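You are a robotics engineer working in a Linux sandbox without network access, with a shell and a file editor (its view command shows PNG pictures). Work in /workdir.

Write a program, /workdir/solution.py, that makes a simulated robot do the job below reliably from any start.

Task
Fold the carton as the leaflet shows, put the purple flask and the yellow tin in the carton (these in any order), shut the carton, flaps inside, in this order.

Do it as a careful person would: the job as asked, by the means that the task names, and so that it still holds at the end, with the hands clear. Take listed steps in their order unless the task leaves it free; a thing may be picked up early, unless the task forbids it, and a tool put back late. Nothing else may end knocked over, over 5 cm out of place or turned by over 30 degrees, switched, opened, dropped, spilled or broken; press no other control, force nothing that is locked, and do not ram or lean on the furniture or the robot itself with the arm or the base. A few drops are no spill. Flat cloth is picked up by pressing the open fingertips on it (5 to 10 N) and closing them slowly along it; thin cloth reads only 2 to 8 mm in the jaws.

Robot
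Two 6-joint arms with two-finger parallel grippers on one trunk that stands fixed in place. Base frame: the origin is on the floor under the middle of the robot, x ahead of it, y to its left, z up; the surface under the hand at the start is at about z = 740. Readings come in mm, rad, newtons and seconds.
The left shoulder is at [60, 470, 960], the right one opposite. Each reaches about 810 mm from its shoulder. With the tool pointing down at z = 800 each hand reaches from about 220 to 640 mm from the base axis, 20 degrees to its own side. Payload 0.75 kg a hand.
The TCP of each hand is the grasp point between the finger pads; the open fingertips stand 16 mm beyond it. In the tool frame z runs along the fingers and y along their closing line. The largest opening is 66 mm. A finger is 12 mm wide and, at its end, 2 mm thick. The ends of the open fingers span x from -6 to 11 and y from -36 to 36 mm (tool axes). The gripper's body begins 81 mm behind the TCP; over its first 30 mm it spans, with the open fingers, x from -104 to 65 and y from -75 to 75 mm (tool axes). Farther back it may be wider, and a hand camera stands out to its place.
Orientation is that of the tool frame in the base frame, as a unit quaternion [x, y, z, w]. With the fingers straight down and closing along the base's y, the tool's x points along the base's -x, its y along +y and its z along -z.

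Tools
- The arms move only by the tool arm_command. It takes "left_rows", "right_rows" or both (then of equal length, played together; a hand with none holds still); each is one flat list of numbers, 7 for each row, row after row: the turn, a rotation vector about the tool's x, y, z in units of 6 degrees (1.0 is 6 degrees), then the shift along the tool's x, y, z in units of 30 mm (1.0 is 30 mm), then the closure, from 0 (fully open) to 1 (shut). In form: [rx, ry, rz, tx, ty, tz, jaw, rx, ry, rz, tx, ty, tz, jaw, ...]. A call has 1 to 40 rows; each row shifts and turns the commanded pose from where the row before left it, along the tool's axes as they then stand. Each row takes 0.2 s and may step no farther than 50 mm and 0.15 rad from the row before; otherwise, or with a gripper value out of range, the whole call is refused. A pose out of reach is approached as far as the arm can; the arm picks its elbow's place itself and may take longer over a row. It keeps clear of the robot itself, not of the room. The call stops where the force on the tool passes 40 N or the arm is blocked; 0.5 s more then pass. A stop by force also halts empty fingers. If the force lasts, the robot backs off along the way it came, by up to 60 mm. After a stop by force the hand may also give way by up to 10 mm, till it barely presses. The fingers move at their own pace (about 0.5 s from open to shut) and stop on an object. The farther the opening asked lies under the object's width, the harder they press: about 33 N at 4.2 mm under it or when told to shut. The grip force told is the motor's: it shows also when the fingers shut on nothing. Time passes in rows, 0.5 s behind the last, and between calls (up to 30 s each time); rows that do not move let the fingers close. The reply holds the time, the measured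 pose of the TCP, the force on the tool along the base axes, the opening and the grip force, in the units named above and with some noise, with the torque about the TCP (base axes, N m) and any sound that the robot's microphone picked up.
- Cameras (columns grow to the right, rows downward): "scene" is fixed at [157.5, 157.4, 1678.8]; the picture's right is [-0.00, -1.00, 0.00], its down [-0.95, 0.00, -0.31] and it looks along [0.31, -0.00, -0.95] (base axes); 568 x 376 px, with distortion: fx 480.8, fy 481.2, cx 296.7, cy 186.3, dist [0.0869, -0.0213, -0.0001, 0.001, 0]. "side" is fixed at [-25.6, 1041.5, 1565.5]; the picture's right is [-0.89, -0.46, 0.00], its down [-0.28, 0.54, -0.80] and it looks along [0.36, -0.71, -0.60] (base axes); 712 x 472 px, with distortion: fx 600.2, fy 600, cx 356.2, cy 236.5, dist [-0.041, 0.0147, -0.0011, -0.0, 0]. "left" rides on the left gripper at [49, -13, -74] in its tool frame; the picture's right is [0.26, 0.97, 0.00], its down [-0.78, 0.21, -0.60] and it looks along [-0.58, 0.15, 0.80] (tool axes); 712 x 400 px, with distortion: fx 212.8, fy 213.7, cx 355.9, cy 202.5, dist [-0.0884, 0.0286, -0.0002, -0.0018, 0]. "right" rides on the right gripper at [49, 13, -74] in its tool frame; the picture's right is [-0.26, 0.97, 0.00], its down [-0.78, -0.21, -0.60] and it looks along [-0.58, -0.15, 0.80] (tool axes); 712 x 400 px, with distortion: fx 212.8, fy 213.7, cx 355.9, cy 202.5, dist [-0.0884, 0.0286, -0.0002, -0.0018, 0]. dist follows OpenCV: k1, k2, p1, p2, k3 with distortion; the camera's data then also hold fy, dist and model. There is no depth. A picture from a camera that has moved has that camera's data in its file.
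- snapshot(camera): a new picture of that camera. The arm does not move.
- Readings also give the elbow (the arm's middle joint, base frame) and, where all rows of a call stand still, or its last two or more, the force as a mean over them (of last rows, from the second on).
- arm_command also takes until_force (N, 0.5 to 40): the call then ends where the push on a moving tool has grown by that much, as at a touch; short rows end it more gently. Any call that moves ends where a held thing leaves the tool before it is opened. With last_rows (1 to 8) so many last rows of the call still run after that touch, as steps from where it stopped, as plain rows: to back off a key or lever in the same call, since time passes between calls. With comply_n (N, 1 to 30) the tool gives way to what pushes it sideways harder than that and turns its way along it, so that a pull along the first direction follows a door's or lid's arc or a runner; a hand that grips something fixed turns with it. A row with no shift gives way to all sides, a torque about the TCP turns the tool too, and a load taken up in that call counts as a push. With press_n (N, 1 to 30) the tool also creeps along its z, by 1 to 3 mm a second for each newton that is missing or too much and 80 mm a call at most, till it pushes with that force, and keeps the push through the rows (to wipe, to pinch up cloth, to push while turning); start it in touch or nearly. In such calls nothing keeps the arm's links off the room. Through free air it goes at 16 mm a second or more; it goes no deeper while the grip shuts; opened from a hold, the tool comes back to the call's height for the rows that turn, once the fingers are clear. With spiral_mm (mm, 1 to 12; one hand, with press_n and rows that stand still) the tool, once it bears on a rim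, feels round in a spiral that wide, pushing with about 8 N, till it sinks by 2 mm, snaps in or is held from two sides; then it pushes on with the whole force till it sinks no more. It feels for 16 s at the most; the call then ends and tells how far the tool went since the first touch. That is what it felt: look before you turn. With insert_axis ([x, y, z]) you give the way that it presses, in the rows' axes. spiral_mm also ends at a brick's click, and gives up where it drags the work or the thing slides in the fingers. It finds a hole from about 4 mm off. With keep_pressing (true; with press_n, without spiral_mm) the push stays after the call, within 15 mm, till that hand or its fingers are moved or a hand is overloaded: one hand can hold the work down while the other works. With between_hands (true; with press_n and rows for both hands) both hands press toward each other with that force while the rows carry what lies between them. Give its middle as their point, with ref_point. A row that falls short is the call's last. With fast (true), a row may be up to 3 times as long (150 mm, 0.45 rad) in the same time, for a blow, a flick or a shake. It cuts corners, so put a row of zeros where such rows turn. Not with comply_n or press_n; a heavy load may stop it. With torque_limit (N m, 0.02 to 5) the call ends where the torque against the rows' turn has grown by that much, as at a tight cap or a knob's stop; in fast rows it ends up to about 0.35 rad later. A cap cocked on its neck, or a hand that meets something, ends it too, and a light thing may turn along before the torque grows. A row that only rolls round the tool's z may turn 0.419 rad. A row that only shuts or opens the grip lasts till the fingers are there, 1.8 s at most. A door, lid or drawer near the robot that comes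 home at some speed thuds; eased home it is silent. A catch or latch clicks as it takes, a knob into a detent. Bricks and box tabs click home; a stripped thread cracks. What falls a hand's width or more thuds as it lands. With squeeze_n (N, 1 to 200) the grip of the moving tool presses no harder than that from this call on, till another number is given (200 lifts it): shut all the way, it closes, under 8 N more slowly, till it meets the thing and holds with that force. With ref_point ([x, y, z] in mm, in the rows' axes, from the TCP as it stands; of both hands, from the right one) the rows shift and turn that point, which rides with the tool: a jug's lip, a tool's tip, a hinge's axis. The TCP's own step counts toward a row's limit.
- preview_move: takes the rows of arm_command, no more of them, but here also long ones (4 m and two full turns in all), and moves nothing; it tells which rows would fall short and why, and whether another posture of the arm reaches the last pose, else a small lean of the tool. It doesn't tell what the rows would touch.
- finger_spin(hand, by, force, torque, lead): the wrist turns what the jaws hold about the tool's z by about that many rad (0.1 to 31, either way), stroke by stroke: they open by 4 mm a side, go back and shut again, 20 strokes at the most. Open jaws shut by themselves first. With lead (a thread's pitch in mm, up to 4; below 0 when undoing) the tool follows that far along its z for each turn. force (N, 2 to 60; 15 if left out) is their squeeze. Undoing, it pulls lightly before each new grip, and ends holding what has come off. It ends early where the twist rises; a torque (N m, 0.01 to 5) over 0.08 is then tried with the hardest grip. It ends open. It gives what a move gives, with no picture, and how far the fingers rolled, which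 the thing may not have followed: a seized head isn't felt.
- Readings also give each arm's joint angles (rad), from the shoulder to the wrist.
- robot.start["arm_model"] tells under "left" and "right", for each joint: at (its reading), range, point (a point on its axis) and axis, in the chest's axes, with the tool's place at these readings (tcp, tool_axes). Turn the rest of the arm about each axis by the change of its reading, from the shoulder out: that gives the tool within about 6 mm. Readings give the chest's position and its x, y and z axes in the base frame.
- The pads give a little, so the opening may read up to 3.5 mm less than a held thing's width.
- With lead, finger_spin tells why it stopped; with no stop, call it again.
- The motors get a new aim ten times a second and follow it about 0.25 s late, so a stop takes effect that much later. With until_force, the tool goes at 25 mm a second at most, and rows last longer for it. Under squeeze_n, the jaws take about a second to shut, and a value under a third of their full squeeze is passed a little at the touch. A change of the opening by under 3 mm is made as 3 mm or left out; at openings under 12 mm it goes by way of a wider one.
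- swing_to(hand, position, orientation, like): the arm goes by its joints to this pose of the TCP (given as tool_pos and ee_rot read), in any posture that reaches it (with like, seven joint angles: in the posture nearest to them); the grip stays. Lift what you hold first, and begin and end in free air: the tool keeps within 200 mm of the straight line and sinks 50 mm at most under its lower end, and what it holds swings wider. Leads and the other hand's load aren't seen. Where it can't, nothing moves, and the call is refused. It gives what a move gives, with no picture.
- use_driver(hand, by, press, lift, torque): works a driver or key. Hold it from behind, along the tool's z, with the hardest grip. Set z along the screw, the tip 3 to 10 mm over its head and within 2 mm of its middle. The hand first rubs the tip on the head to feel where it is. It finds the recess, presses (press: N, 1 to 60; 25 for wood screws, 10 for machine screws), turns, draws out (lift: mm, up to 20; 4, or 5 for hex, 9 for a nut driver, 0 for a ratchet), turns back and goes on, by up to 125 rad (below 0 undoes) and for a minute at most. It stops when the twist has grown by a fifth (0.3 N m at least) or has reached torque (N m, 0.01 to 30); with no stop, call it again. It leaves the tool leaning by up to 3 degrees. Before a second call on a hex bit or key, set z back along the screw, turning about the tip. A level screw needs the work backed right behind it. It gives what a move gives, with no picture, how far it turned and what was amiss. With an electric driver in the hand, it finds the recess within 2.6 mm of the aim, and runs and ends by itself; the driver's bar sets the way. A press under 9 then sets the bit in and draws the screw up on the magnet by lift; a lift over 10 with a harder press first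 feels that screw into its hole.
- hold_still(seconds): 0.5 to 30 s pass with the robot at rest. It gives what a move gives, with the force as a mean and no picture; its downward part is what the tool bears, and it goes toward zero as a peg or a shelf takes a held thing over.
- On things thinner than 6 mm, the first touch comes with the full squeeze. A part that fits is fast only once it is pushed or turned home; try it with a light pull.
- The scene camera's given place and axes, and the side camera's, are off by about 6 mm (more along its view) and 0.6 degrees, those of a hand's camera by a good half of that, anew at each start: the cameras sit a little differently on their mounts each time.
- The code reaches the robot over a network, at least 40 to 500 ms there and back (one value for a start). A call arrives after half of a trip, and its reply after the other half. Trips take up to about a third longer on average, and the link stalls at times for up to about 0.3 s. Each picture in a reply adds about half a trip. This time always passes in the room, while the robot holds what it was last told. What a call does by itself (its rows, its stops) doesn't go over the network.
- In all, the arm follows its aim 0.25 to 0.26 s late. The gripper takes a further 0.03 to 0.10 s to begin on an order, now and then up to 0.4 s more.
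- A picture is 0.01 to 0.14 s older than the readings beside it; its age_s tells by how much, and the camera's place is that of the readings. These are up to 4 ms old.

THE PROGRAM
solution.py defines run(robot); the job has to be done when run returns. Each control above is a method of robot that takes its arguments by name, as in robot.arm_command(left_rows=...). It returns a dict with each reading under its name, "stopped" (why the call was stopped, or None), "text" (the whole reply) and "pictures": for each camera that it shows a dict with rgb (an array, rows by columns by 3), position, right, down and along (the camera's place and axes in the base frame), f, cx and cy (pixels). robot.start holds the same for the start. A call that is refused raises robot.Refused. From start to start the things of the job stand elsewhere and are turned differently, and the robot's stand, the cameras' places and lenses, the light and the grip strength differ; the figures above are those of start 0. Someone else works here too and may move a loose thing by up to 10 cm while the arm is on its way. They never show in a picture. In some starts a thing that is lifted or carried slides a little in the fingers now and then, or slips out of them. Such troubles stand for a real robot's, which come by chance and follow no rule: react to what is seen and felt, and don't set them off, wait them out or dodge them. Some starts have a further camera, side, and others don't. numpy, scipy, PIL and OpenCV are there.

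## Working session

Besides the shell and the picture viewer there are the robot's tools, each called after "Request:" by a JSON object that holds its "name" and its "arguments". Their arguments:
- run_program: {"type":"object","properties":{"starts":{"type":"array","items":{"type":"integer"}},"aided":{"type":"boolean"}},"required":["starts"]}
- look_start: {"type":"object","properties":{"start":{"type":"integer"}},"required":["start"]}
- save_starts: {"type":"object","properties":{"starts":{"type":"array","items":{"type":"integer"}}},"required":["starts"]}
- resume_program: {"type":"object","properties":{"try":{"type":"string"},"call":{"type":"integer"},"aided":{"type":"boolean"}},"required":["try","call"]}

Start 0 reads:
clock: 0.0
left_tool_pos: [357.3, 296.0, 1067.4]
left_ee_rot: [0.001, 1.0, 0.003, -0.003]
left_wrist_force: [-0.7, 0.4, -0.6]
left_wrist_torque: [0.02, -0.01, -0.02]
left_opening: 66.0
left_grasp_force: 0.1
left_joint angles: [0.529, -0.044, 0.0, 1.599, 0.0, 1.597, 0.527]
left_elbow: [99.9, 447.2, 1261.9]
right_tool_pos: [288.6, -22.7, 1016.0]
right_ee_rot: [-0.001, 1.0, -0.006, -0.003]
right_wrist_force: [0.7, 0.3, 0.2]
right_wrist_torque: [0.07, 0.0, -0.03]
right_opening: 66.0
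right_grasp_force: 0.1
right_joint angles: [1.098, 0.546, 0.0, 0.925, 0.002, 1.686, 1.096]
right_elbow: [154.1, -286.0, 1186.2]
chest position: [-0.0, -0.2, 959.9]
chest axes: [[1.0, 0.0, 0.0], [0.0, 1.0, 0.0], [0.0, 0.0, 1.0]]
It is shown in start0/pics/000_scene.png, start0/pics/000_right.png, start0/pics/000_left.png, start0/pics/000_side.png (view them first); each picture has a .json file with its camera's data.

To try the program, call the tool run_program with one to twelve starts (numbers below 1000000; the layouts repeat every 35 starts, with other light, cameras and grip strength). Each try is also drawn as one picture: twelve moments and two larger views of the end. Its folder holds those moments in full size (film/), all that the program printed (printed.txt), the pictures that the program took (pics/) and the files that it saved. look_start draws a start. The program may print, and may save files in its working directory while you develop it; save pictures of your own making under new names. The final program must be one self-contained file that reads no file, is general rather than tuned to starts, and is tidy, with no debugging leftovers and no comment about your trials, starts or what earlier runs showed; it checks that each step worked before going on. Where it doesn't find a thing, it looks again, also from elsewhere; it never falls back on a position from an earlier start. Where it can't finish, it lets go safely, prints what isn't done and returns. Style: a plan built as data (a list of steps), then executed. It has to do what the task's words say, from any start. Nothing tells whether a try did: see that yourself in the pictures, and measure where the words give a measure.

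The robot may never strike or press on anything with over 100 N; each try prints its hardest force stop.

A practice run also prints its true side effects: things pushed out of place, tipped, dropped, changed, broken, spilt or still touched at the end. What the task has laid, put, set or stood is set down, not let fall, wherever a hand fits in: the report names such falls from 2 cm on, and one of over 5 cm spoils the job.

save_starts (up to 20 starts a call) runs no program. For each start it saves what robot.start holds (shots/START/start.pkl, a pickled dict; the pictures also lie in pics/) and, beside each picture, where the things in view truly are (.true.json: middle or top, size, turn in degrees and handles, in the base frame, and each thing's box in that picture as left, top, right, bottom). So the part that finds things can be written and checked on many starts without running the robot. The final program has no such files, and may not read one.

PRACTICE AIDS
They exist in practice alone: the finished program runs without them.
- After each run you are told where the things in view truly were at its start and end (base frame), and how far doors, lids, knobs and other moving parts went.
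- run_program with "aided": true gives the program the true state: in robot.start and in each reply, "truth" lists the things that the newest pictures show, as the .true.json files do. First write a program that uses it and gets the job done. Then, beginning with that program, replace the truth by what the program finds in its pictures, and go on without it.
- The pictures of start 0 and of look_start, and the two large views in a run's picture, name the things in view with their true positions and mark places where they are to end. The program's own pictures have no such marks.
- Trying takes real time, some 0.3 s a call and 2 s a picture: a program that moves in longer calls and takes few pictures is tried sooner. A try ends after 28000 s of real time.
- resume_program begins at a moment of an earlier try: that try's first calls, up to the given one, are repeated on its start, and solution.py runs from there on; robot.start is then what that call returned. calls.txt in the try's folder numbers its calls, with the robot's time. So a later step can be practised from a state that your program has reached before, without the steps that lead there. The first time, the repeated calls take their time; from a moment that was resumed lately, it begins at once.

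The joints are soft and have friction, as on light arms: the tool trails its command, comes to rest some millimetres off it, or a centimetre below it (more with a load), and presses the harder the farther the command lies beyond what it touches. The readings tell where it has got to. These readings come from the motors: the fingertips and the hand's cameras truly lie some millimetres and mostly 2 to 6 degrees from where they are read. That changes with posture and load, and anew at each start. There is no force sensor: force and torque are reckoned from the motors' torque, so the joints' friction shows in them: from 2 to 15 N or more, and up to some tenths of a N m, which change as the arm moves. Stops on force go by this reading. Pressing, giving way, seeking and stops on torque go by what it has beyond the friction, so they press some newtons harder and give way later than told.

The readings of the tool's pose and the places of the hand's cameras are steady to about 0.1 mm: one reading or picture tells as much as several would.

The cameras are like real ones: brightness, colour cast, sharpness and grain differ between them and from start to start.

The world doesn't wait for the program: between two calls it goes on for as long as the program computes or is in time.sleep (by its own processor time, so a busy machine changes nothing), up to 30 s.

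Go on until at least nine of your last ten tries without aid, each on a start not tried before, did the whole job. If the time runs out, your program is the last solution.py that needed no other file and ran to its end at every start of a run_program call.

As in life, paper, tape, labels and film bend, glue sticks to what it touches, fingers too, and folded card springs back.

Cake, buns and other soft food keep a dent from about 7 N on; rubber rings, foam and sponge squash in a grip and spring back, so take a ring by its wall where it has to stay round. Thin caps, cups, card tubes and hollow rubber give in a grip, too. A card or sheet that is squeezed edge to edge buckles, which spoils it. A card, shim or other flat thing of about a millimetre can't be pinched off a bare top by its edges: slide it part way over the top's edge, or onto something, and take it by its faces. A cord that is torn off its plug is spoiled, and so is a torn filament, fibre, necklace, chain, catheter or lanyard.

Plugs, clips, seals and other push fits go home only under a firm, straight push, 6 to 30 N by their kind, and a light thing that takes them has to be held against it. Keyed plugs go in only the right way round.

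```bash
cd /workdir; ls -laR . | head -50; cat start0/pics/*.json; nproc; free -g; python3 --version; pip list 2>/dev/null
```

```text
.:
total 16
drwxr-xr-x  4 agent agent 4096 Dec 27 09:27 .
drwxr-xr-x 22 root  root  4096 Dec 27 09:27 ..
drwxr-xr-x  2 agent agent 4096 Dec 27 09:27 pics
drwxr-xr-x  3 agent agent 4096 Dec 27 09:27 start0

./pics:
total 8
drwxr-xr-x 2 agent agent 4096 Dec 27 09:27 .
drwxr-xr-x 4 agent agent 4096 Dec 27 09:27 ..

./start0:
total 12
drwxr-xr-x 3 agent agent 4096 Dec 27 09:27 .
drwxr-xr-x 4 agent agent 4096 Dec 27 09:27 ..
drwxr-xr-x 2 agent agent 4096 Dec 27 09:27 pics

./start0/pics:
total 1708
drwxr-xr-x 2 agent agent   4096 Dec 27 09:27 .
drwxr-xr-x 3 agent agent   4096 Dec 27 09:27 ..
-rw-r--r-- 1 agent agent    274 Jan  1  1970 000_left.json
-rw-r--r-- 1 agent agent 444559 Jan  1  1970 000_left.png
-rw-r--r-- 1 agent agent    276 Jan  1  1970 000_right.json
-rw-r--r-- 1 agent agent 413161 Jan  1  1970 000_right.png
-rw-r--r-- 1 agent agent    272 Jan  1  1970 000_scene.json
-rw-r--r-- 1 agent agent 322276 Jan  1  1970 000_scene.png
-rw-r--r-- 1 agent agent    274 Jan  1  1970 000_side.json
-rw-r--r-- 1 agent agent 540148 Jan  1  1970 000_side.png
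{"position": [309.3, 282.7, 1142.7], "right": [-0.2546, 0.967, 0.007], "down": [0.7811, 0.2014, 0.5911], "along": [0.5701, 0.1559, -0.8066], "f": 212.8, "cx": 355.9, "cy": 202.5, "fy": 213.7, "dist": [-0.0884, 0.0286, -0.0002, -0.0018, 0], "model": "radial", "age_s": 0.112}{"position": [240.9, -8.8, 1090.1], "right": [0.2542, 0.967, -0.0135], "down": [0.7806, -0.1969, 0.5934], "along": [0.5711, -0.1614, -0.8049], "f": 212.8, "cx": 355.9, "cy": 202.5, "fy": 213.7, "dist": [-0.0884, 0.0286, -0.0002, -0.0018, 0], "model": "radial", "age_s": 0.129}{"position": [157.5, 157.4, 1678.8], "right": [-0.0003, -1.0, 0.0], "down": [-0.9493, 0.0003, -0.3144], "along": [0.3144, -0.0001, -0.9493], "f": 480.8, "cx": 296.7, "cy": 186.3, "fy": 481.2, "dist": [0.0869, -0.0213, -0.0001, 0.001, 0], "model": "radial", "age_s": 0.106}{"position": [-25.6, 1041.5, 1565.5], "right": [-0.8896, -0.4567, 0.0], "down": [-0.2756, 0.5368, -0.7974], "along": [0.3642, -0.7094, -0.6034], "f": 600.2, "cx": 356.2, "cy": 236.5, "fy": 600.0, "dist": [-0.041, 0.0147, -0.0011, -0.0, 0], "model": "radial", "age_s": 0.113}2
               total        used        free      shared  buff/cache   available
Mem:               3           0           3           0           0           3
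Swap:              0           0           0
Python 3.13.15
```

View /workdir/start0/pics/000_scene.png

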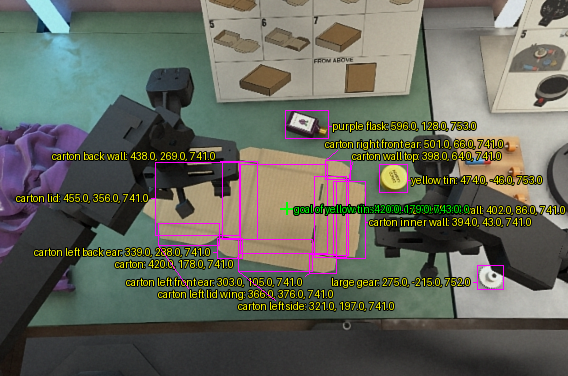

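View /workdir/start0/pics/000_side.png

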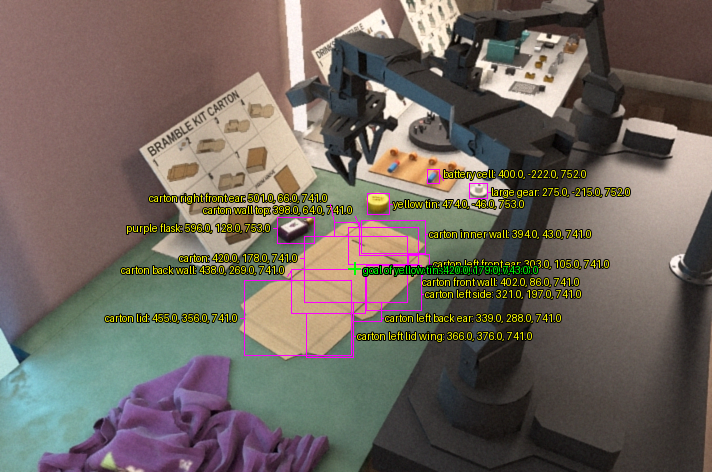

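View /workdir/start0/pics/000_left.png

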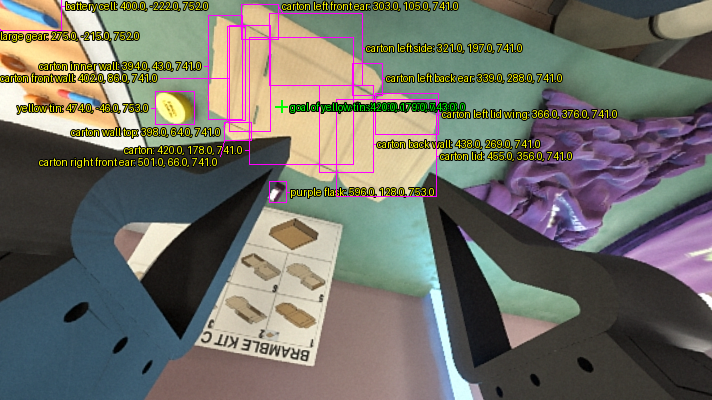

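View /workdir/start0/pics/000_right.png

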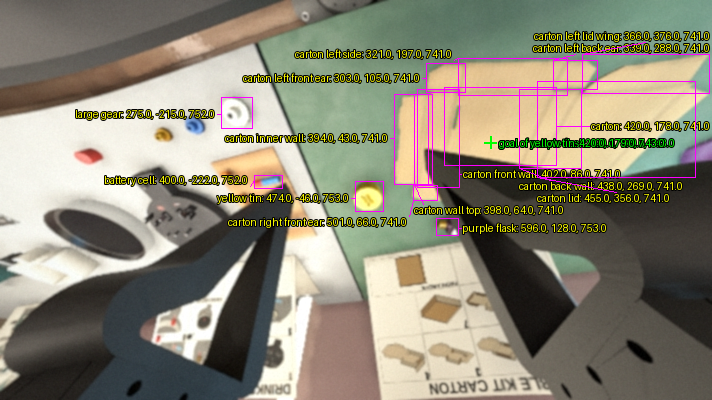

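Request:
{"name": "save_starts", "arguments": {"starts": [0,1,2,3,4,5,6,7,8,9,10,11,12,13,14,15,16,17,18,19]}}

```text
shots/0: start.pkl, pics/000_scene.true.json, pics/000_right.true.json, pics/000_left.true.json, pics/000_side.true.json
shots/1: start.pkl, pics/000_scene.true.json, pics/000_right.true.json, pics/000_left.true.json, pics/000_side.true.json
shots/2: start.pkl, pics/000_scene.true.json, pics/000_right.true.json, pics/000_left.true.json, pics/000_side.true.json
shots/3: start.pkl, pics/000_scene.true.json, pics/000_right.true.json, pics/000_left.true.json, pics/000_side.true.json
shots/4: start.pkl, pics/000_scene.true.json, pics/000_right.true.json, pics/000_left.true.json, pics/000_side.true.json
shots/5: start.pkl, pics/000_scene.true.json, pics/000_right.true.json, pics/000_left.true.json, pics/000_side.true.json
shots/6: start.pkl, pics/000_scene.true.json, pics/000_right.true.json, pics/000_left.true.json, pics/000_side.true.json
shots/7: start.pkl, pics/000_scene.true.json, pics/000_right.true.json, pics/000_left.true.json, pics/000_side.true.json
shots/8: start.pkl, pics/000_scene.true.json, pics/000_right.true.json, pics/000_left.true.json, pics/000_side.true.json
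shots/9: start.pkl, pics/000_scene.true.json, pics/000_right.true.json, pics/000_left.true.json, pics/000_side.true.json
shots/10: start.pkl, pics/000_scene.true.json, pics/000_right.true.json, pics/000_left.true.json, pics/000_side.true.json
shots/11: start.pkl, pics/000_scene.true.json, pics/000_right.true.json, pics/000_left.true.json, pics/000_side.true.json
shots/12: start.pkl, pics/000_scene.true.json, pics/000_right.true.json, pics/000_left.true.json, pics/000_side.true.json
shots/13: start.pkl, pics/000_scene.true.json, pics/000_right.true.json, pics/000_left.true.json, pics/000_side.true.json
shots/14: start.pkl, pics/000_scene.true.json, pics/000_right.true.json, pics/000_left.true.json, pics/000_side.true.json
shots/15: start.pkl, pics/000_scene.true.json, pics/000_right.true.json, pics/000_left.true.json, pics/000_side.true.json
shots/16: start.pkl, pics/000_scene.true.json, pics/000_right.true.json, pics/000_left.true.json, pics/000_side.true.json
shots/17: start.pkl, pics/000_scene.true.json, pics/000_right.true.json, pics/000_left.true.json, pics/000_side.true.json
shots/18: start.pkl, pics/000_scene.true.json, pics/000_right.true.json, pics/000_left.true.json, pics/000_side.true.json
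shots/19: start.pkl, pics/000_scene.true.json, pics/000_right.true.json, pics/000_left.true.json, pics/000_side.true.json
```

```bash
cd /workdir; ls shots/0 shots/0/pics; cat shots/0/pics/000_scene.true.json; python3 -c "
import pickle
d=pickle.load(open('shots/0/start.pkl','rb'))
for k,v in d.items():
    if k=='pictures':
        for c,p in v.items(): print(c,{a:(b if a!='rgb' else b.shape) for a,b in p.items()})
    else: print(k,v)
"; python3 -c "
import numpy,scipy,cv2,PIL;print(numpy.__version__,scipy.__version__,cv2.__version__,PIL.__version__)"; python3 -c "import matplotlib; print(matplotlib.__version__)"; python3 -c "import mujoco"; which gcc g++
```

```text
shots/0:
pics
start.pkl

shots/0/pics:
000_left.json
000_left.png
000_left.true.json
000_right.json
000_right.png
000_right.true.json
000_scene.json
000_scene.png
000_scene.true.json
000_side.json
000_side.png
000_side.true.json
{"time_s": 0.0, "things": [{"name": "carton", "centre": [420.0, 178.0, 741.0], "size": [163.0, 148.0, 3.0], "yaw": -11.0, "tilt": 0, "foot_top_z": [740.0, 743.0], "box": [240, 164, 327, 253]}, {"name": "purple flask", "centre": [596.0, 128.0, 753.0], "size": [42.0, 87.0, 26.0], "yaw": 160.0, "tilt": 0, "foot_top_z": [740.0, 766.0], "box": [285, 110, 328, 138]}, {"name": "carton inside", "top": [420.0, 179.0, 743.0], "size": [136.0, 111.0], "yaw": -11.0}, {"name": "yellow tin", "centre": [474.0, -46.0, 753.0], "size": [53.0, 53.0, 26.0], "yaw": 18.0, "tilt": 0, "foot_top_z": [740.0, 766.0], "box": [379, 164, 407, 192]}, {"name": "carton inner wall", "centre": [394.0, 43.0, 741.0], "handles": [[392.0, 32.0, 741.0]], "moves": "turns", "axis": [-0.98, 0.19, 0.0], "pivot": [397.0, 61.0, 741.0], "now": 0.0, "shut_open": [90.0, 0.0], "box": [336, 181, 365, 258]}, {"name": "carton left front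 ear", "centre": [303.0, 105.0, 741.0], "handles": [[308.0, 86.0, 741.0]], "moves": "turns", "axis": [-0.98, 0.19, 0.0], "pivot": [307.0, 128.0, 741.0], "now": 0.0, "shut_open": [90.0, 0.0], "box": [309, 254, 336, 273]}, {"name": "carton wall top", "centre": [398.0, 64.0, 741.0], "moves": "turns", "axis": [-0.98, 0.19, 0.0], "pivot": [399.0, 68.0, 741.0], "now": 0.0, "shut_open": [90.0, 0.0], "box": [333, 181, 348, 255]}, {"name": "carton front wall", "centre": [402.0, 86.0, 741.0], "moves": "turns", "axis": [-0.98, 0.19, 0.0], "pivot": [406.0, 105.0, 741.0], "now": -0.0, "shut_open": [90.0, 0.0], "box": [314, 176, 346, 257]}, {"name": "carton left back ear", "centre": [339.0, 288.0, 741.0], "handles": [[350.0, 302.0, 741.0]], "moves": "turns", "axis": [0.98, -0.19, 0.0], "pivot": [334.0, 267.0, 741.0], "now": 0.0, "shut_open": [90.0, 0.0], "box": [217, 238, 242, 258]}, {"name": "large gear", "centre": [275.0, -215.0, 752.0], "size": [41.0, 41.0, 25.0], "yaw": 90.0, "tilt": 0, "foot_top_z": [740.0, 765.0], "box": [477, 265, 503, 289]}, {"name": "carton left lid wing", "centre": [366.0, 376.0, 741.0], "handles": [[360.0, 385.0, 741.0]], "moves": "turns", "axis": [0.19, 0.98, 0.0], "pivot": [379.0, 371.0, 741.0], "now": 0.0, "shut_open": [90.0, 0.0], "box": [158, 223, 219, 245]}, {"name": "carton back wall", "centre": [438.0, 269.0, 741.0], "moves": "turns", "axis": [0.98, -0.19, 0.0], "pivot": [434.0, 250.0, 741.0], "now": -0.0, "shut_open": [90.0, 0.0], "box": [222, 161, 257, 239]}, {"name": "carton left side", "centre": [321.0, 197.0, 741.0], "moves": "turns", "axis": [0.19, 0.98, 0.0], "pivot": [340.0, 193.0, 741.0], "now": 0.0, "shut_open": [90.0, 0.0], "box": [238, 239, 312, 271]}, {"name": "carton lid", "centre": [455.0, 356.0, 741.0], "moves": "turns", "axis": [0.98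, -0.19, 0.0], "pivot": [442.0, 288.0, 741.0], "now": 0.0, "shut_open": [90.0, 0.0], "box": [155, 162, 239, 235]}, {"name": "battery cell", "centre": [400.0, -222.0, 752.0], "size": [50.0, 14.0, 15.0], "yaw": -90.0, "tilt": 3, "foot_top_z": [745.0, 760.0]}, {"name": "carton right front ear", "centre": [501.0, 66.0, 741.0], "handles": [[493.0, 50.0, 741.0]], "moves": "turns", "axis": [-0.98, 0.19, 0.0], "pivot": [506.0, 89.0, 741.0], "now": 0.0, "shut_open": [90.0, 0.0], "box": [325, 160, 350, 179]}]}stopped None
text clock: 0.0
left_tool_pos: [357.3, 296.0, 1067.4]
left_ee_rot: [0.001, 1.0, 0.003, -0.003]
left_wrist_force: [-0.7, 0.4, -0.6]
left_wrist_torque: [0.02, -0.01, -0.02]
left_opening: 66.0
left_grasp_force: 0.1
left_joint angles: [0.529, -0.044, 0.0, 1.599, 0.0, 1.597, 0.527]
left_elbow: [99.9, 447.2, 1261.9]
right_tool_pos: [288.6, -22.7, 1016.0]
right_ee_rot: [-0.001, 1.0, -0.006, -0.003]
right_wrist_force: [0.7, 0.3, 0.2]
right_wrist_torque: [0.07, 0.0, -0.03]
right_opening: 66.0
right_grasp_force: 0.1
right_joint angles: [1.098, 0.546, 0.0, 0.925, 0.002, 1.686, 1.096]
right_elbow: [154.1, -286.0, 1186.2]
chest position: [-0.0, -0.2, 959.9]
chest axes: [[1.0, 0.0, 0.0], [0.0, 1.0, 0.0], [0.0, 0.0, 1.0]]
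clock 0.0
left_tool_pos [357.3, 296.0, 1067.4]
left_ee_rot [0.001, 1.0, 0.003, -0.003]
left_wrist_force [-0.7, 0.4, -0.6]
left_wrist_torque [0.02, -0.01, -0.02]
left_opening 66.0
left_grasp_force 0.1
left_joint angles [0.529, -0.044, 0.0, 1.599, 0.0, 1.597, 0.527]
left_elbow [99.9, 447.2, 1261.9]
right_tool_pos [288.6, -22.7, 1016.0]
right_ee_rot [-0.001, 1.0, -0.006, -0.003]
right_wrist_force [0.7, 0.3, 0.2]
right_wrist_torque [0.07, 0.0, -0.03]
right_opening 66.0
right_grasp_force 0.1
right_joint angles [1.098, 0.546, 0.0, 0.925, 0.002, 1.686, 1.096]
right_elbow [154.1, -286.0, 1186.2]
chest position [-0.0, -0.2, 959.9]
chest axes [[1.0, 0.0, 0.0], [0.0, 1.0, 0.0], [0.0, 0.0, 1.0]]
scene {'position': array([ 157.5,  157.4, 1678.8]), 'right': array([-3.e-04, -1.e+00,  0.e+00]), 'down': array([-9.493e-01,  3.000e-04, -3.144e-01]), 'along': array([ 3.144e-01, -1.000e-04, -9.493e-01]), 'f': 480.8, 'cx': 296.7, 'cy': 186.3, 'fy': 481.2, 'dist': array([ 0.0869, -0.0213, -0.0001,  0.001 ,  0.    ]), 'model': 'radial', 'age_s': 0.106, 'rgb': (376, 568, 3)}
right {'position': array([ 240.9,   -8.8, 1090.1]), 'right': array([ 0.2542,  0.967 , -0.0135]), 'down': array([ 0.7806, -0.1969,  0.5934]), 'along': array([ 0.5711, -0.1614, -0.8049]), 'f': 212.8, 'cx': 355.9, 'cy': 202.5, 'fy': 213.7, 'dist': array([-0.0884,  0.0286, -0.0002, -0.0018,  0.    ]), 'model': 'radial', 'age_s': 0.129, 'rgb': (400, 712, 3)}
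left {'position': array([ 309.3,  282.7, 1142.7]), 'right': array([-0.2546,  0.967 ,  0.007 ]), 'down': array([0.7811, 0.2014, 0.5911]), 'along': array([ 0.5701,  0.1559, -0.8066]), 'f': 212.8, 'cx': 355.9, 'cy': 202.5, 'fy': 213.7, 'dist': array([-0.0884,  0.0286, -0.0002, -0.0018,  0.    ]), 'model': 'radial', 'age_s': 0.112, 'rgb': (400, 712, 3)}
side {'position': array([ -25.6, 1041.5, 1565.5]), 'right': array([-0.8896, -0.4567,  0.    ]), 'down': array([-0.2756,  0.5368, -0.7974]), 'along': array([ 0.3642, -0.7094, -0.6034]), 'f': 600.2, 'cx': 356.2, 'cy': 236.5, 'fy': 600.0, 'dist': array([-0.041 ,  0.0147, -0.0011, -0.    ,  0.    ]), 'model': 'radial', 'age_s': 0.113, 'rgb': (472, 712, 3)}
arm_model {'left': {'at': [0.52936, -0.04328, 0.0, 1.59802, 0.0, 1.59645, 0.52657], 'range': [[-3.05433, 3.05433], [-1.81514, 1.22173], [0.0, 0.0], [0.03491, 3.10669], [-3.05433, 3.05433], [-1.8326, 2.19911], [-3.05433, 3.05433]], 'point': [[60.0, 470.0, -48.0], [60.0, 470.0, 0.0], [60.0, 470.0, 0.0], [100.1, 446.5, 302.3], [272.7, 345.5, 305.5], [359.0, 295.1, 307.1], [358.2, 295.6, 202.4]], 'axis': [[0.0, 0.0, -1.0], [0.5049, 0.8632, 0.0], [0.0, 0.0, 0.0], [0.5049, 0.8632, 0.0], [-0.863, 0.5049, -0.0161], [0.5049, 0.8632, 0.0], [0.0083, -0.0048, 1.0]], 'slides': [False, False, False, False, False, False, False], 'tcp': [357.5, 296.0, 107.4], 'tool_axes': [[-1.0, 0.002, 0.0075], [0.002, 1.0, 0.0048], [-0.0075, 0.0048, -1.0]]}, 'right': {'at': [1.09781, 0.54576, 0.0, 0.9245, 0.00105, 1.68546, 1.09589], 'range': [[-3.05433, 3.05433], [-1.81514, 1.22173], [0.0, 0.0], [0.03491, 3.10669], [-3.05433, 3.05433], [-1.8326, 2.19911], [-3.05433, 3.05433]], 'point': [[60.0, -470.0, -48.0], [60.0, -470.0, 0.0], [60.0, -470.0, 0.0], [154.1, -286.1, 225.5], [244.8, -108.9, 245.6], [290.1, -20.3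, 255.6], [289.3, -21.6, 150.9]], 'axis': [[0.0, 0.0, 1.0], [-0.8902, 0.4555, 0.0], [0.0, 0.0, 0.0], [-0.8902, 0.4555, 0.0], [0.4532, 0.8857, 0.1003], [-0.8903, 0.4554, 0.0011], [-0.0074, -0.0121, -0.9999]], 'slides': [False, False, False, False, False, False, False], 'tcp': [288.7, -22.8, 55.9], 'tool_axes': [[-1.0, -0.0013, 0.0067], [-0.0014, 0.9999, -0.0121], [-0.0067, -0.0121, -0.9999]]}}
2.3.5 1.16.1 4.12.0 12.3.0Traceback (most recent call last):
  File "<string>", line 1, in <module>
    import matplotlib; print(matplotlib.__version__)
    ^^^^^^^^^^^^^^^^^
ModuleNotFoundError: No module named 'matplotlib'
which: no gcc in (/usr/local/sbin:/usr/local/bin:/usr/sbin:/usr/bin:/sbin:/bin)
which: no g++ in (/usr/local/sbin:/usr/local/bin:/usr/sbin:/usr/bin:/sbin:/bin)
```

```bash
cd /workdir; mkdir -p tmp; python3 -c "
import cv2,numpy as np,json
for k in range(2):
    ims=[]
    for s in range(k*10,k*10+10):
        im=cv2.imread(f'shots/{s}/pics/000_scene.png'); im=cv2.resize(im,(568,376)); cv2.putText(im,str(s),(5,25),0,1,(0,0,255),2); ims.append(im)
    ims+= [np.zeros_like(ims[0])]*2
    cv2.imwrite(f'tmp/scenes{k}.png',np.vstack([np.hstack(ims[i:i+3]) for i in range(0,12,3)]))
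for s in range(20):
    things={}
    for c in ['scene','side','left','right']:
        for t in json.load(open(f'shots/{s}/pics/000_{c}.true.json'))['things']: things[t['name']]=t
    print(s,[(n,things[n].get('centre',things[n].get('top')),things[n]['size'],things[n]['yaw']) for n in ['carton','carton inside'] if n in things],[(n,t['centre'],t.get('size'),t.get('yaw')) for n,t in things.items() if not n.startswith('carton')])
"
```

```text
0 [('carton', [420.0, 178.0, 741.0], [163.0, 148.0, 3.0], -11.0), ('carton inside', [420.0, 179.0, 743.0], [136.0, 111.0], -11.0)] [('purple flask', [596.0, 128.0, 753.0], [42.0, 87.0, 26.0], 160.0), ('yellow tin', [474.0, -46.0, 753.0], [53.0, 53.0, 26.0], 18.0), ('large gear', [275.0, -215.0, 752.0], [41.0, 41.0, 25.0], 90.0), ('battery cell', [400.0, -222.0, 752.0], [50.0, 14.0, 15.0], -90.0)]
1 [('carton', [316.0, 5.0, 741.0], [163.0, 148.0, 3.0], -34.0), ('carton inside', [317.0, 6.0, 743.0], [136.0, 111.0], -34.0)] [('purple flask', [518.0, -2.0, 753.0], [42.0, 87.0, 26.0], -115.0), ('yellow tin', [519.0, -137.0, 753.0], [53.0, 53.0, 26.0], -158.0)]
2 [('carton', [273.0, -9.0, 741.0], [163.0, 148.0, 3.0], -6.0), ('carton inside', [273.0, -7.0, 743.0], [136.0, 111.0], -6.0)] [('purple flask', [495.0, 59.0, 753.0], [42.0, 87.0, 26.0], 24.0), ('yellow tin', [454.0, -102.0, 753.0], [53.0, 53.0, 26.0], -42.0)]
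3 [('carton', [315.0, -132.0, 741.0], [163.0, 148.0, 3.0], 5.0), ('carton inside', [315.0, -130.0, 743.0], [136.0, 111.0], 5.0)] [('purple flask', [508.0, 47.0, 753.0], [42.0, 87.0, 26.0], -54.0), ('yellow tin', [510.0, -106.0, 753.0], [53.0, 53.0, 26.0], 103.0), ('battery cell', [350.0, -372.0, 752.0], [50.0, 14.0, 15.0], -90.0), ('parts board', [405.0, -400.0, 743.0], [130.0, 225.0, 7.0], -90.0)]
4 [('carton', [344.0, -38.0, 741.0], [163.0, 148.0, 3.0], 6.0), ('carton inside', [344.0, -36.0, 743.0], [136.0, 111.0], 6.0)] [('purple flask', [524.0, 21.0, 753.0], [42.0, 87.0, 26.0], 123.0), ('yellow tin', [525.0, -186.0, 753.0], [53.0, 53.0, 26.0], -146.0), ('battery cell', [350.0, -372.0, 752.0], [50.0, 14.0, 15.0], -90.0)]
5 [('carton', [318.0, -2.0, 741.0], [163.0, 148.0, 3.0], -12.0), ('carton inside', [318.0, -1.0, 743.0], [136.0, 111.0], -12.0)] [('purple flask', [543.0, 77.0, 753.0], [42.0, 87.0, 26.0], -21.0), ('yellow tin', [474.0, -191.0, 753.0], [53.0, 53.0, 26.0], 83.0), ('purple t-shirt', [434.0, 659.0, 758.0], None, None), ('battery cell', [510.0, -322.0, 752.0], [50.0, 14.0, 15.0], -90.0), ('parts board', [455.0, -350.0, 743.0], [130.0, 225.0, 7.0], -90.0), ('orange roller', [540.0, -390.0, 755.0], [21.0, 21.0, 26.0], 180.0), ('large gear', [275.0, -315.0, 752.0], [41.0, 41.0, 25.0], 90.0)]
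6 [('carton', [324.0, -52.0, 741.0], [163.0, 148.0, 3.0], -14.0), ('carton inside', [324.0, -50.0, 743.0], [136.0, 111.0], -14.0)] [('purple flask', [554.0, -144.0, 753.0], [42.0, 87.0, 26.0], -160.0), ('yellow tin', [520.0, 12.0, 753.0], [53.0, 53.0, 26.0], -157.0), ('battery cell', [401.0, -322.0, 752.0], [50.0, 14.0, 15.0], -90.0), ('large gear', [275.0, -315.0, 752.0], [41.0, 41.0, 25.0], 90.0)]
7 [('carton', [346.0, 3.0, 741.0], [163.0, 148.0, 3.0], 18.0), ('carton inside', [346.0, 5.0, 743.0], [136.0, 111.0], 18.0)] [('purple flask', [525.0, -210.0, 753.0], [42.0, 87.0, 26.0], 163.0), ('yellow tin', [518.0, -86.0, 753.0], [53.0, 53.0, 26.0], 51.0), ('battery cell', [350.0, -372.0, 752.0], [50.0, 14.0, 15.0], -90.0), ('parts board', [405.0, -400.0, 743.0], [130.0, 225.0, 7.0], -90.0), ('orange roller', [490.0, -440.0, 755.0], [21.0, 21.0, 26.0], 180.0)]
8 [('carton', [405.0, 112.0, 741.0], [163.0, 148.0, 3.0], 20.0), ('carton inside', [404.0, 114.0, 743.0], [136.0, 111.0], 20.0)] [('purple flask', [593.0, 190.0, 753.0], [42.0, 87.0, 26.0], 150.0), ('yellow tin', [600.0, -30.0, 753.0], [53.0, 53.0, 26.0], 39.0), ('turntable platter', [490.0, -680.0, 756.0], [180.0, 180.0, 32.0], 90.0), ('speed knob', [325.0, -525.0, 750.0], [24.0, 24.0, 20.0], 90.0)]
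9 [('carton', [447.0, 53.0, 741.0], [163.0, 148.0, 3.0], -3.0), ('carton inside', [447.0, 55.0, 743.0], [136.0, 111.0], -3.0)] [('purple flask', [513.0, -157.0, 753.0], [42.0, 87.0, 26.0], 30.0), ('yellow tin', [638.0, 87.0, 753.0], [53.0, 53.0, 26.0], -114.0), ('purple t-shirt', [484.0, 659.0, 758.0], None, None), ('large gear', [325.0, -315.0, 752.0], [41.0, 41.0, 25.0], 90.0), ('battery cell', [450.0, -322.0, 752.0], [50.0, 14.0, 15.0], -90.0), ('blue gear', [325.0, -395.0, 750.0], [27.0, 27.0, 20.0], 90.0), ('orange roller', [476.0, -390.0, 755.0], [21.0, 21.0, 26.0], 0.0)]
10 [('carton', [379.0, 123.0, 741.0], [163.0, 148.0, 3.0], -10.0), ('carton inside', [379.0, 125.0, 743.0], [136.0, 111.0], -10.0)] [('purple flask', [568.0, 166.0, 753.0], [42.0, 87.0, 26.0], -98.0), ('yellow tin', [562.0, -40.0, 753.0], [53.0, 53.0, 26.0], -119.0)]
11 [('carton', [330.0, -158.0, 741.0], [163.0, 148.0, 3.0], 28.0), ('carton inside', [329.0, -156.0, 743.0], [136.0, 111.0], 28.0)] [('purple flask', [542.0, 40.0, 753.0], [42.0, 87.0, 26.0], -119.0), ('yellow tin', [566.0, -143.0, 753.0], [53.0, 53.0, 26.0], -143.0), ('battery cell', [510.0, -422.0, 752.0], [50.0, 14.0, 15.0], -90.0), ('parts board', [455.0, -450.0, 743.0], [130.0, 225.0, 7.0], -90.0)]
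12 [('carton', [345.0, -22.0, 741.0], [163.0, 148.0, 3.0], 12.0), ('carton inside', [344.0, -20.0, 743.0], [136.0, 111.0], 12.0)] [('purple flask', [536.0, 108.0, 753.0], [42.0, 87.0, 26.0], -16.0), ('yellow tin', [539.0, -113.0, 753.0], [53.0, 53.0, 26.0], 116.0), ('turntable platter', [440.0, -730.0, 756.0], [180.0, 180.0, 32.0], 90.0), ('speed knob', [275.0, -575.0, 750.0], [24.0, 24.0, 20.0], 90.0), ('snow screen', [322.0, -955.0, 751.0], [89.0, 113.0, 22.0], -90.0), ('turntable base', [439.0, -495.0, 764.0], [180.0, 232.0, 49.0], -90.0)]
13 [('carton', [298.0, -48.0, 741.0], [163.0, 148.0, 3.0], 6.0), ('carton inside', [298.0, -46.0, 743.0], [136.0, 111.0], 6.0)] [('purple flask', [490.0, 155.0, 753.0], [42.0, 87.0, 26.0], 147.0), ('yellow tin', [498.0, -147.0, 753.0], [53.0, 53.0, 26.0], -19.0), ('battery cell', [351.0, -372.0, 752.0], [50.0, 14.0, 15.0], -90.0)]
14 [('carton', [372.0, 118.0, 741.0], [163.0, 148.0, 3.0], 24.0), ('carton inside', [371.0, 119.0, 743.0], [136.0, 111.0], 24.0)] [('purple flask', [557.0, 236.0, 753.0], [42.0, 87.0, 26.0], 168.0), ('yellow tin', [585.0, 15.0, 753.0], [53.0, 53.0, 26.0], 10.0), ('turntable platter', [440.0, -680.0, 756.0], [180.0, 180.0, 32.0], 90.0), ('speed knob', [275.0, -525.0, 750.0], [24.0, 24.0, 20.0], 90.0), ('turntable base', [439.0, -445.0, 764.0], [180.0, 232.0, 49.0], -90.0), ('snow screen', [322.0, -905.0, 751.0], [89.0, 113.0, 22.0], -90.0)]
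15 [('carton', [319.0, 6.0, 741.0], [163.0, 148.0, 3.0], -24.0), ('carton inside', [319.0, 8.0, 743.0], [136.0, 111.0], -24.0)] [('purple flask', [514.0, -29.0, 753.0], [42.0, 87.0, 26.0], -177.0), ('yellow tin', [479.0, -175.0, 753.0], [53.0, 53.0, 26.0], 75.0), ('battery cell', [350.0, -372.0, 752.0], [50.0, 14.0, 15.0], -90.0)]
16 [('carton', [286.0, -37.0, 741.0], [163.0, 148.0, 3.0], -2.0), ('carton inside', [286.0, -35.0, 743.0], [136.0, 111.0], -2.0)] [('purple flask', [527.0, 8.0, 753.0], [42.0, 87.0, 26.0], -11.0), ('yellow tin', [499.0, -205.0, 753.0], [53.0, 53.0, 26.0], 42.0), ('battery cell', [460.0, -372.0, 752.0], [50.0, 14.0, 15.0], -90.0)]
17 [('carton', [344.0, 109.0, 741.0], [163.0, 148.0, 3.0], 33.0), ('carton inside', [343.0, 110.0, 743.0], [136.0, 111.0], 33.0)] [('purple flask', [544.0, 219.0, 753.0], [42.0, 87.0, 26.0], -83.0), ('yellow tin', [527.0, -5.0, 753.0], [53.0, 53.0, 26.0], -14.0), ('large gear', [275.0, -215.0, 752.0], [41.0, 41.0, 25.0], 90.0), ('battery cell', [400.0, -222.0, 752.0], [50.0, 14.0, 15.0], -90.0)]
18 [('carton', [346.0, -118.0, 741.0], [163.0, 148.0, 3.0], 5.0), ('carton inside', [346.0, -117.0, 743.0], [136.0, 111.0], 5.0)] [('purple flask', [494.0, 132.0, 753.0], [42.0, 87.0, 26.0], 109.0), ('yellow tin', [538.0, -21.0, 753.0], [53.0, 53.0, 26.0], 82.0), ('battery cell', [350.0, -322.0, 752.0], [50.0, 14.0, 15.0], -90.0)]
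19 [('carton', [371.0, 47.0, 741.0], [163.0, 148.0, 3.0], 10.0), ('carton inside', [371.0, 48.0, 743.0], [136.0, 111.0], 10.0)] [('purple flask', [555.0, 123.0, 753.0], [42.0, 87.0, 26.0], 90.0), ('yellow tin', [558.0, -57.0, 753.0], [53.0, 53.0, 26.0], 170.0)]
```

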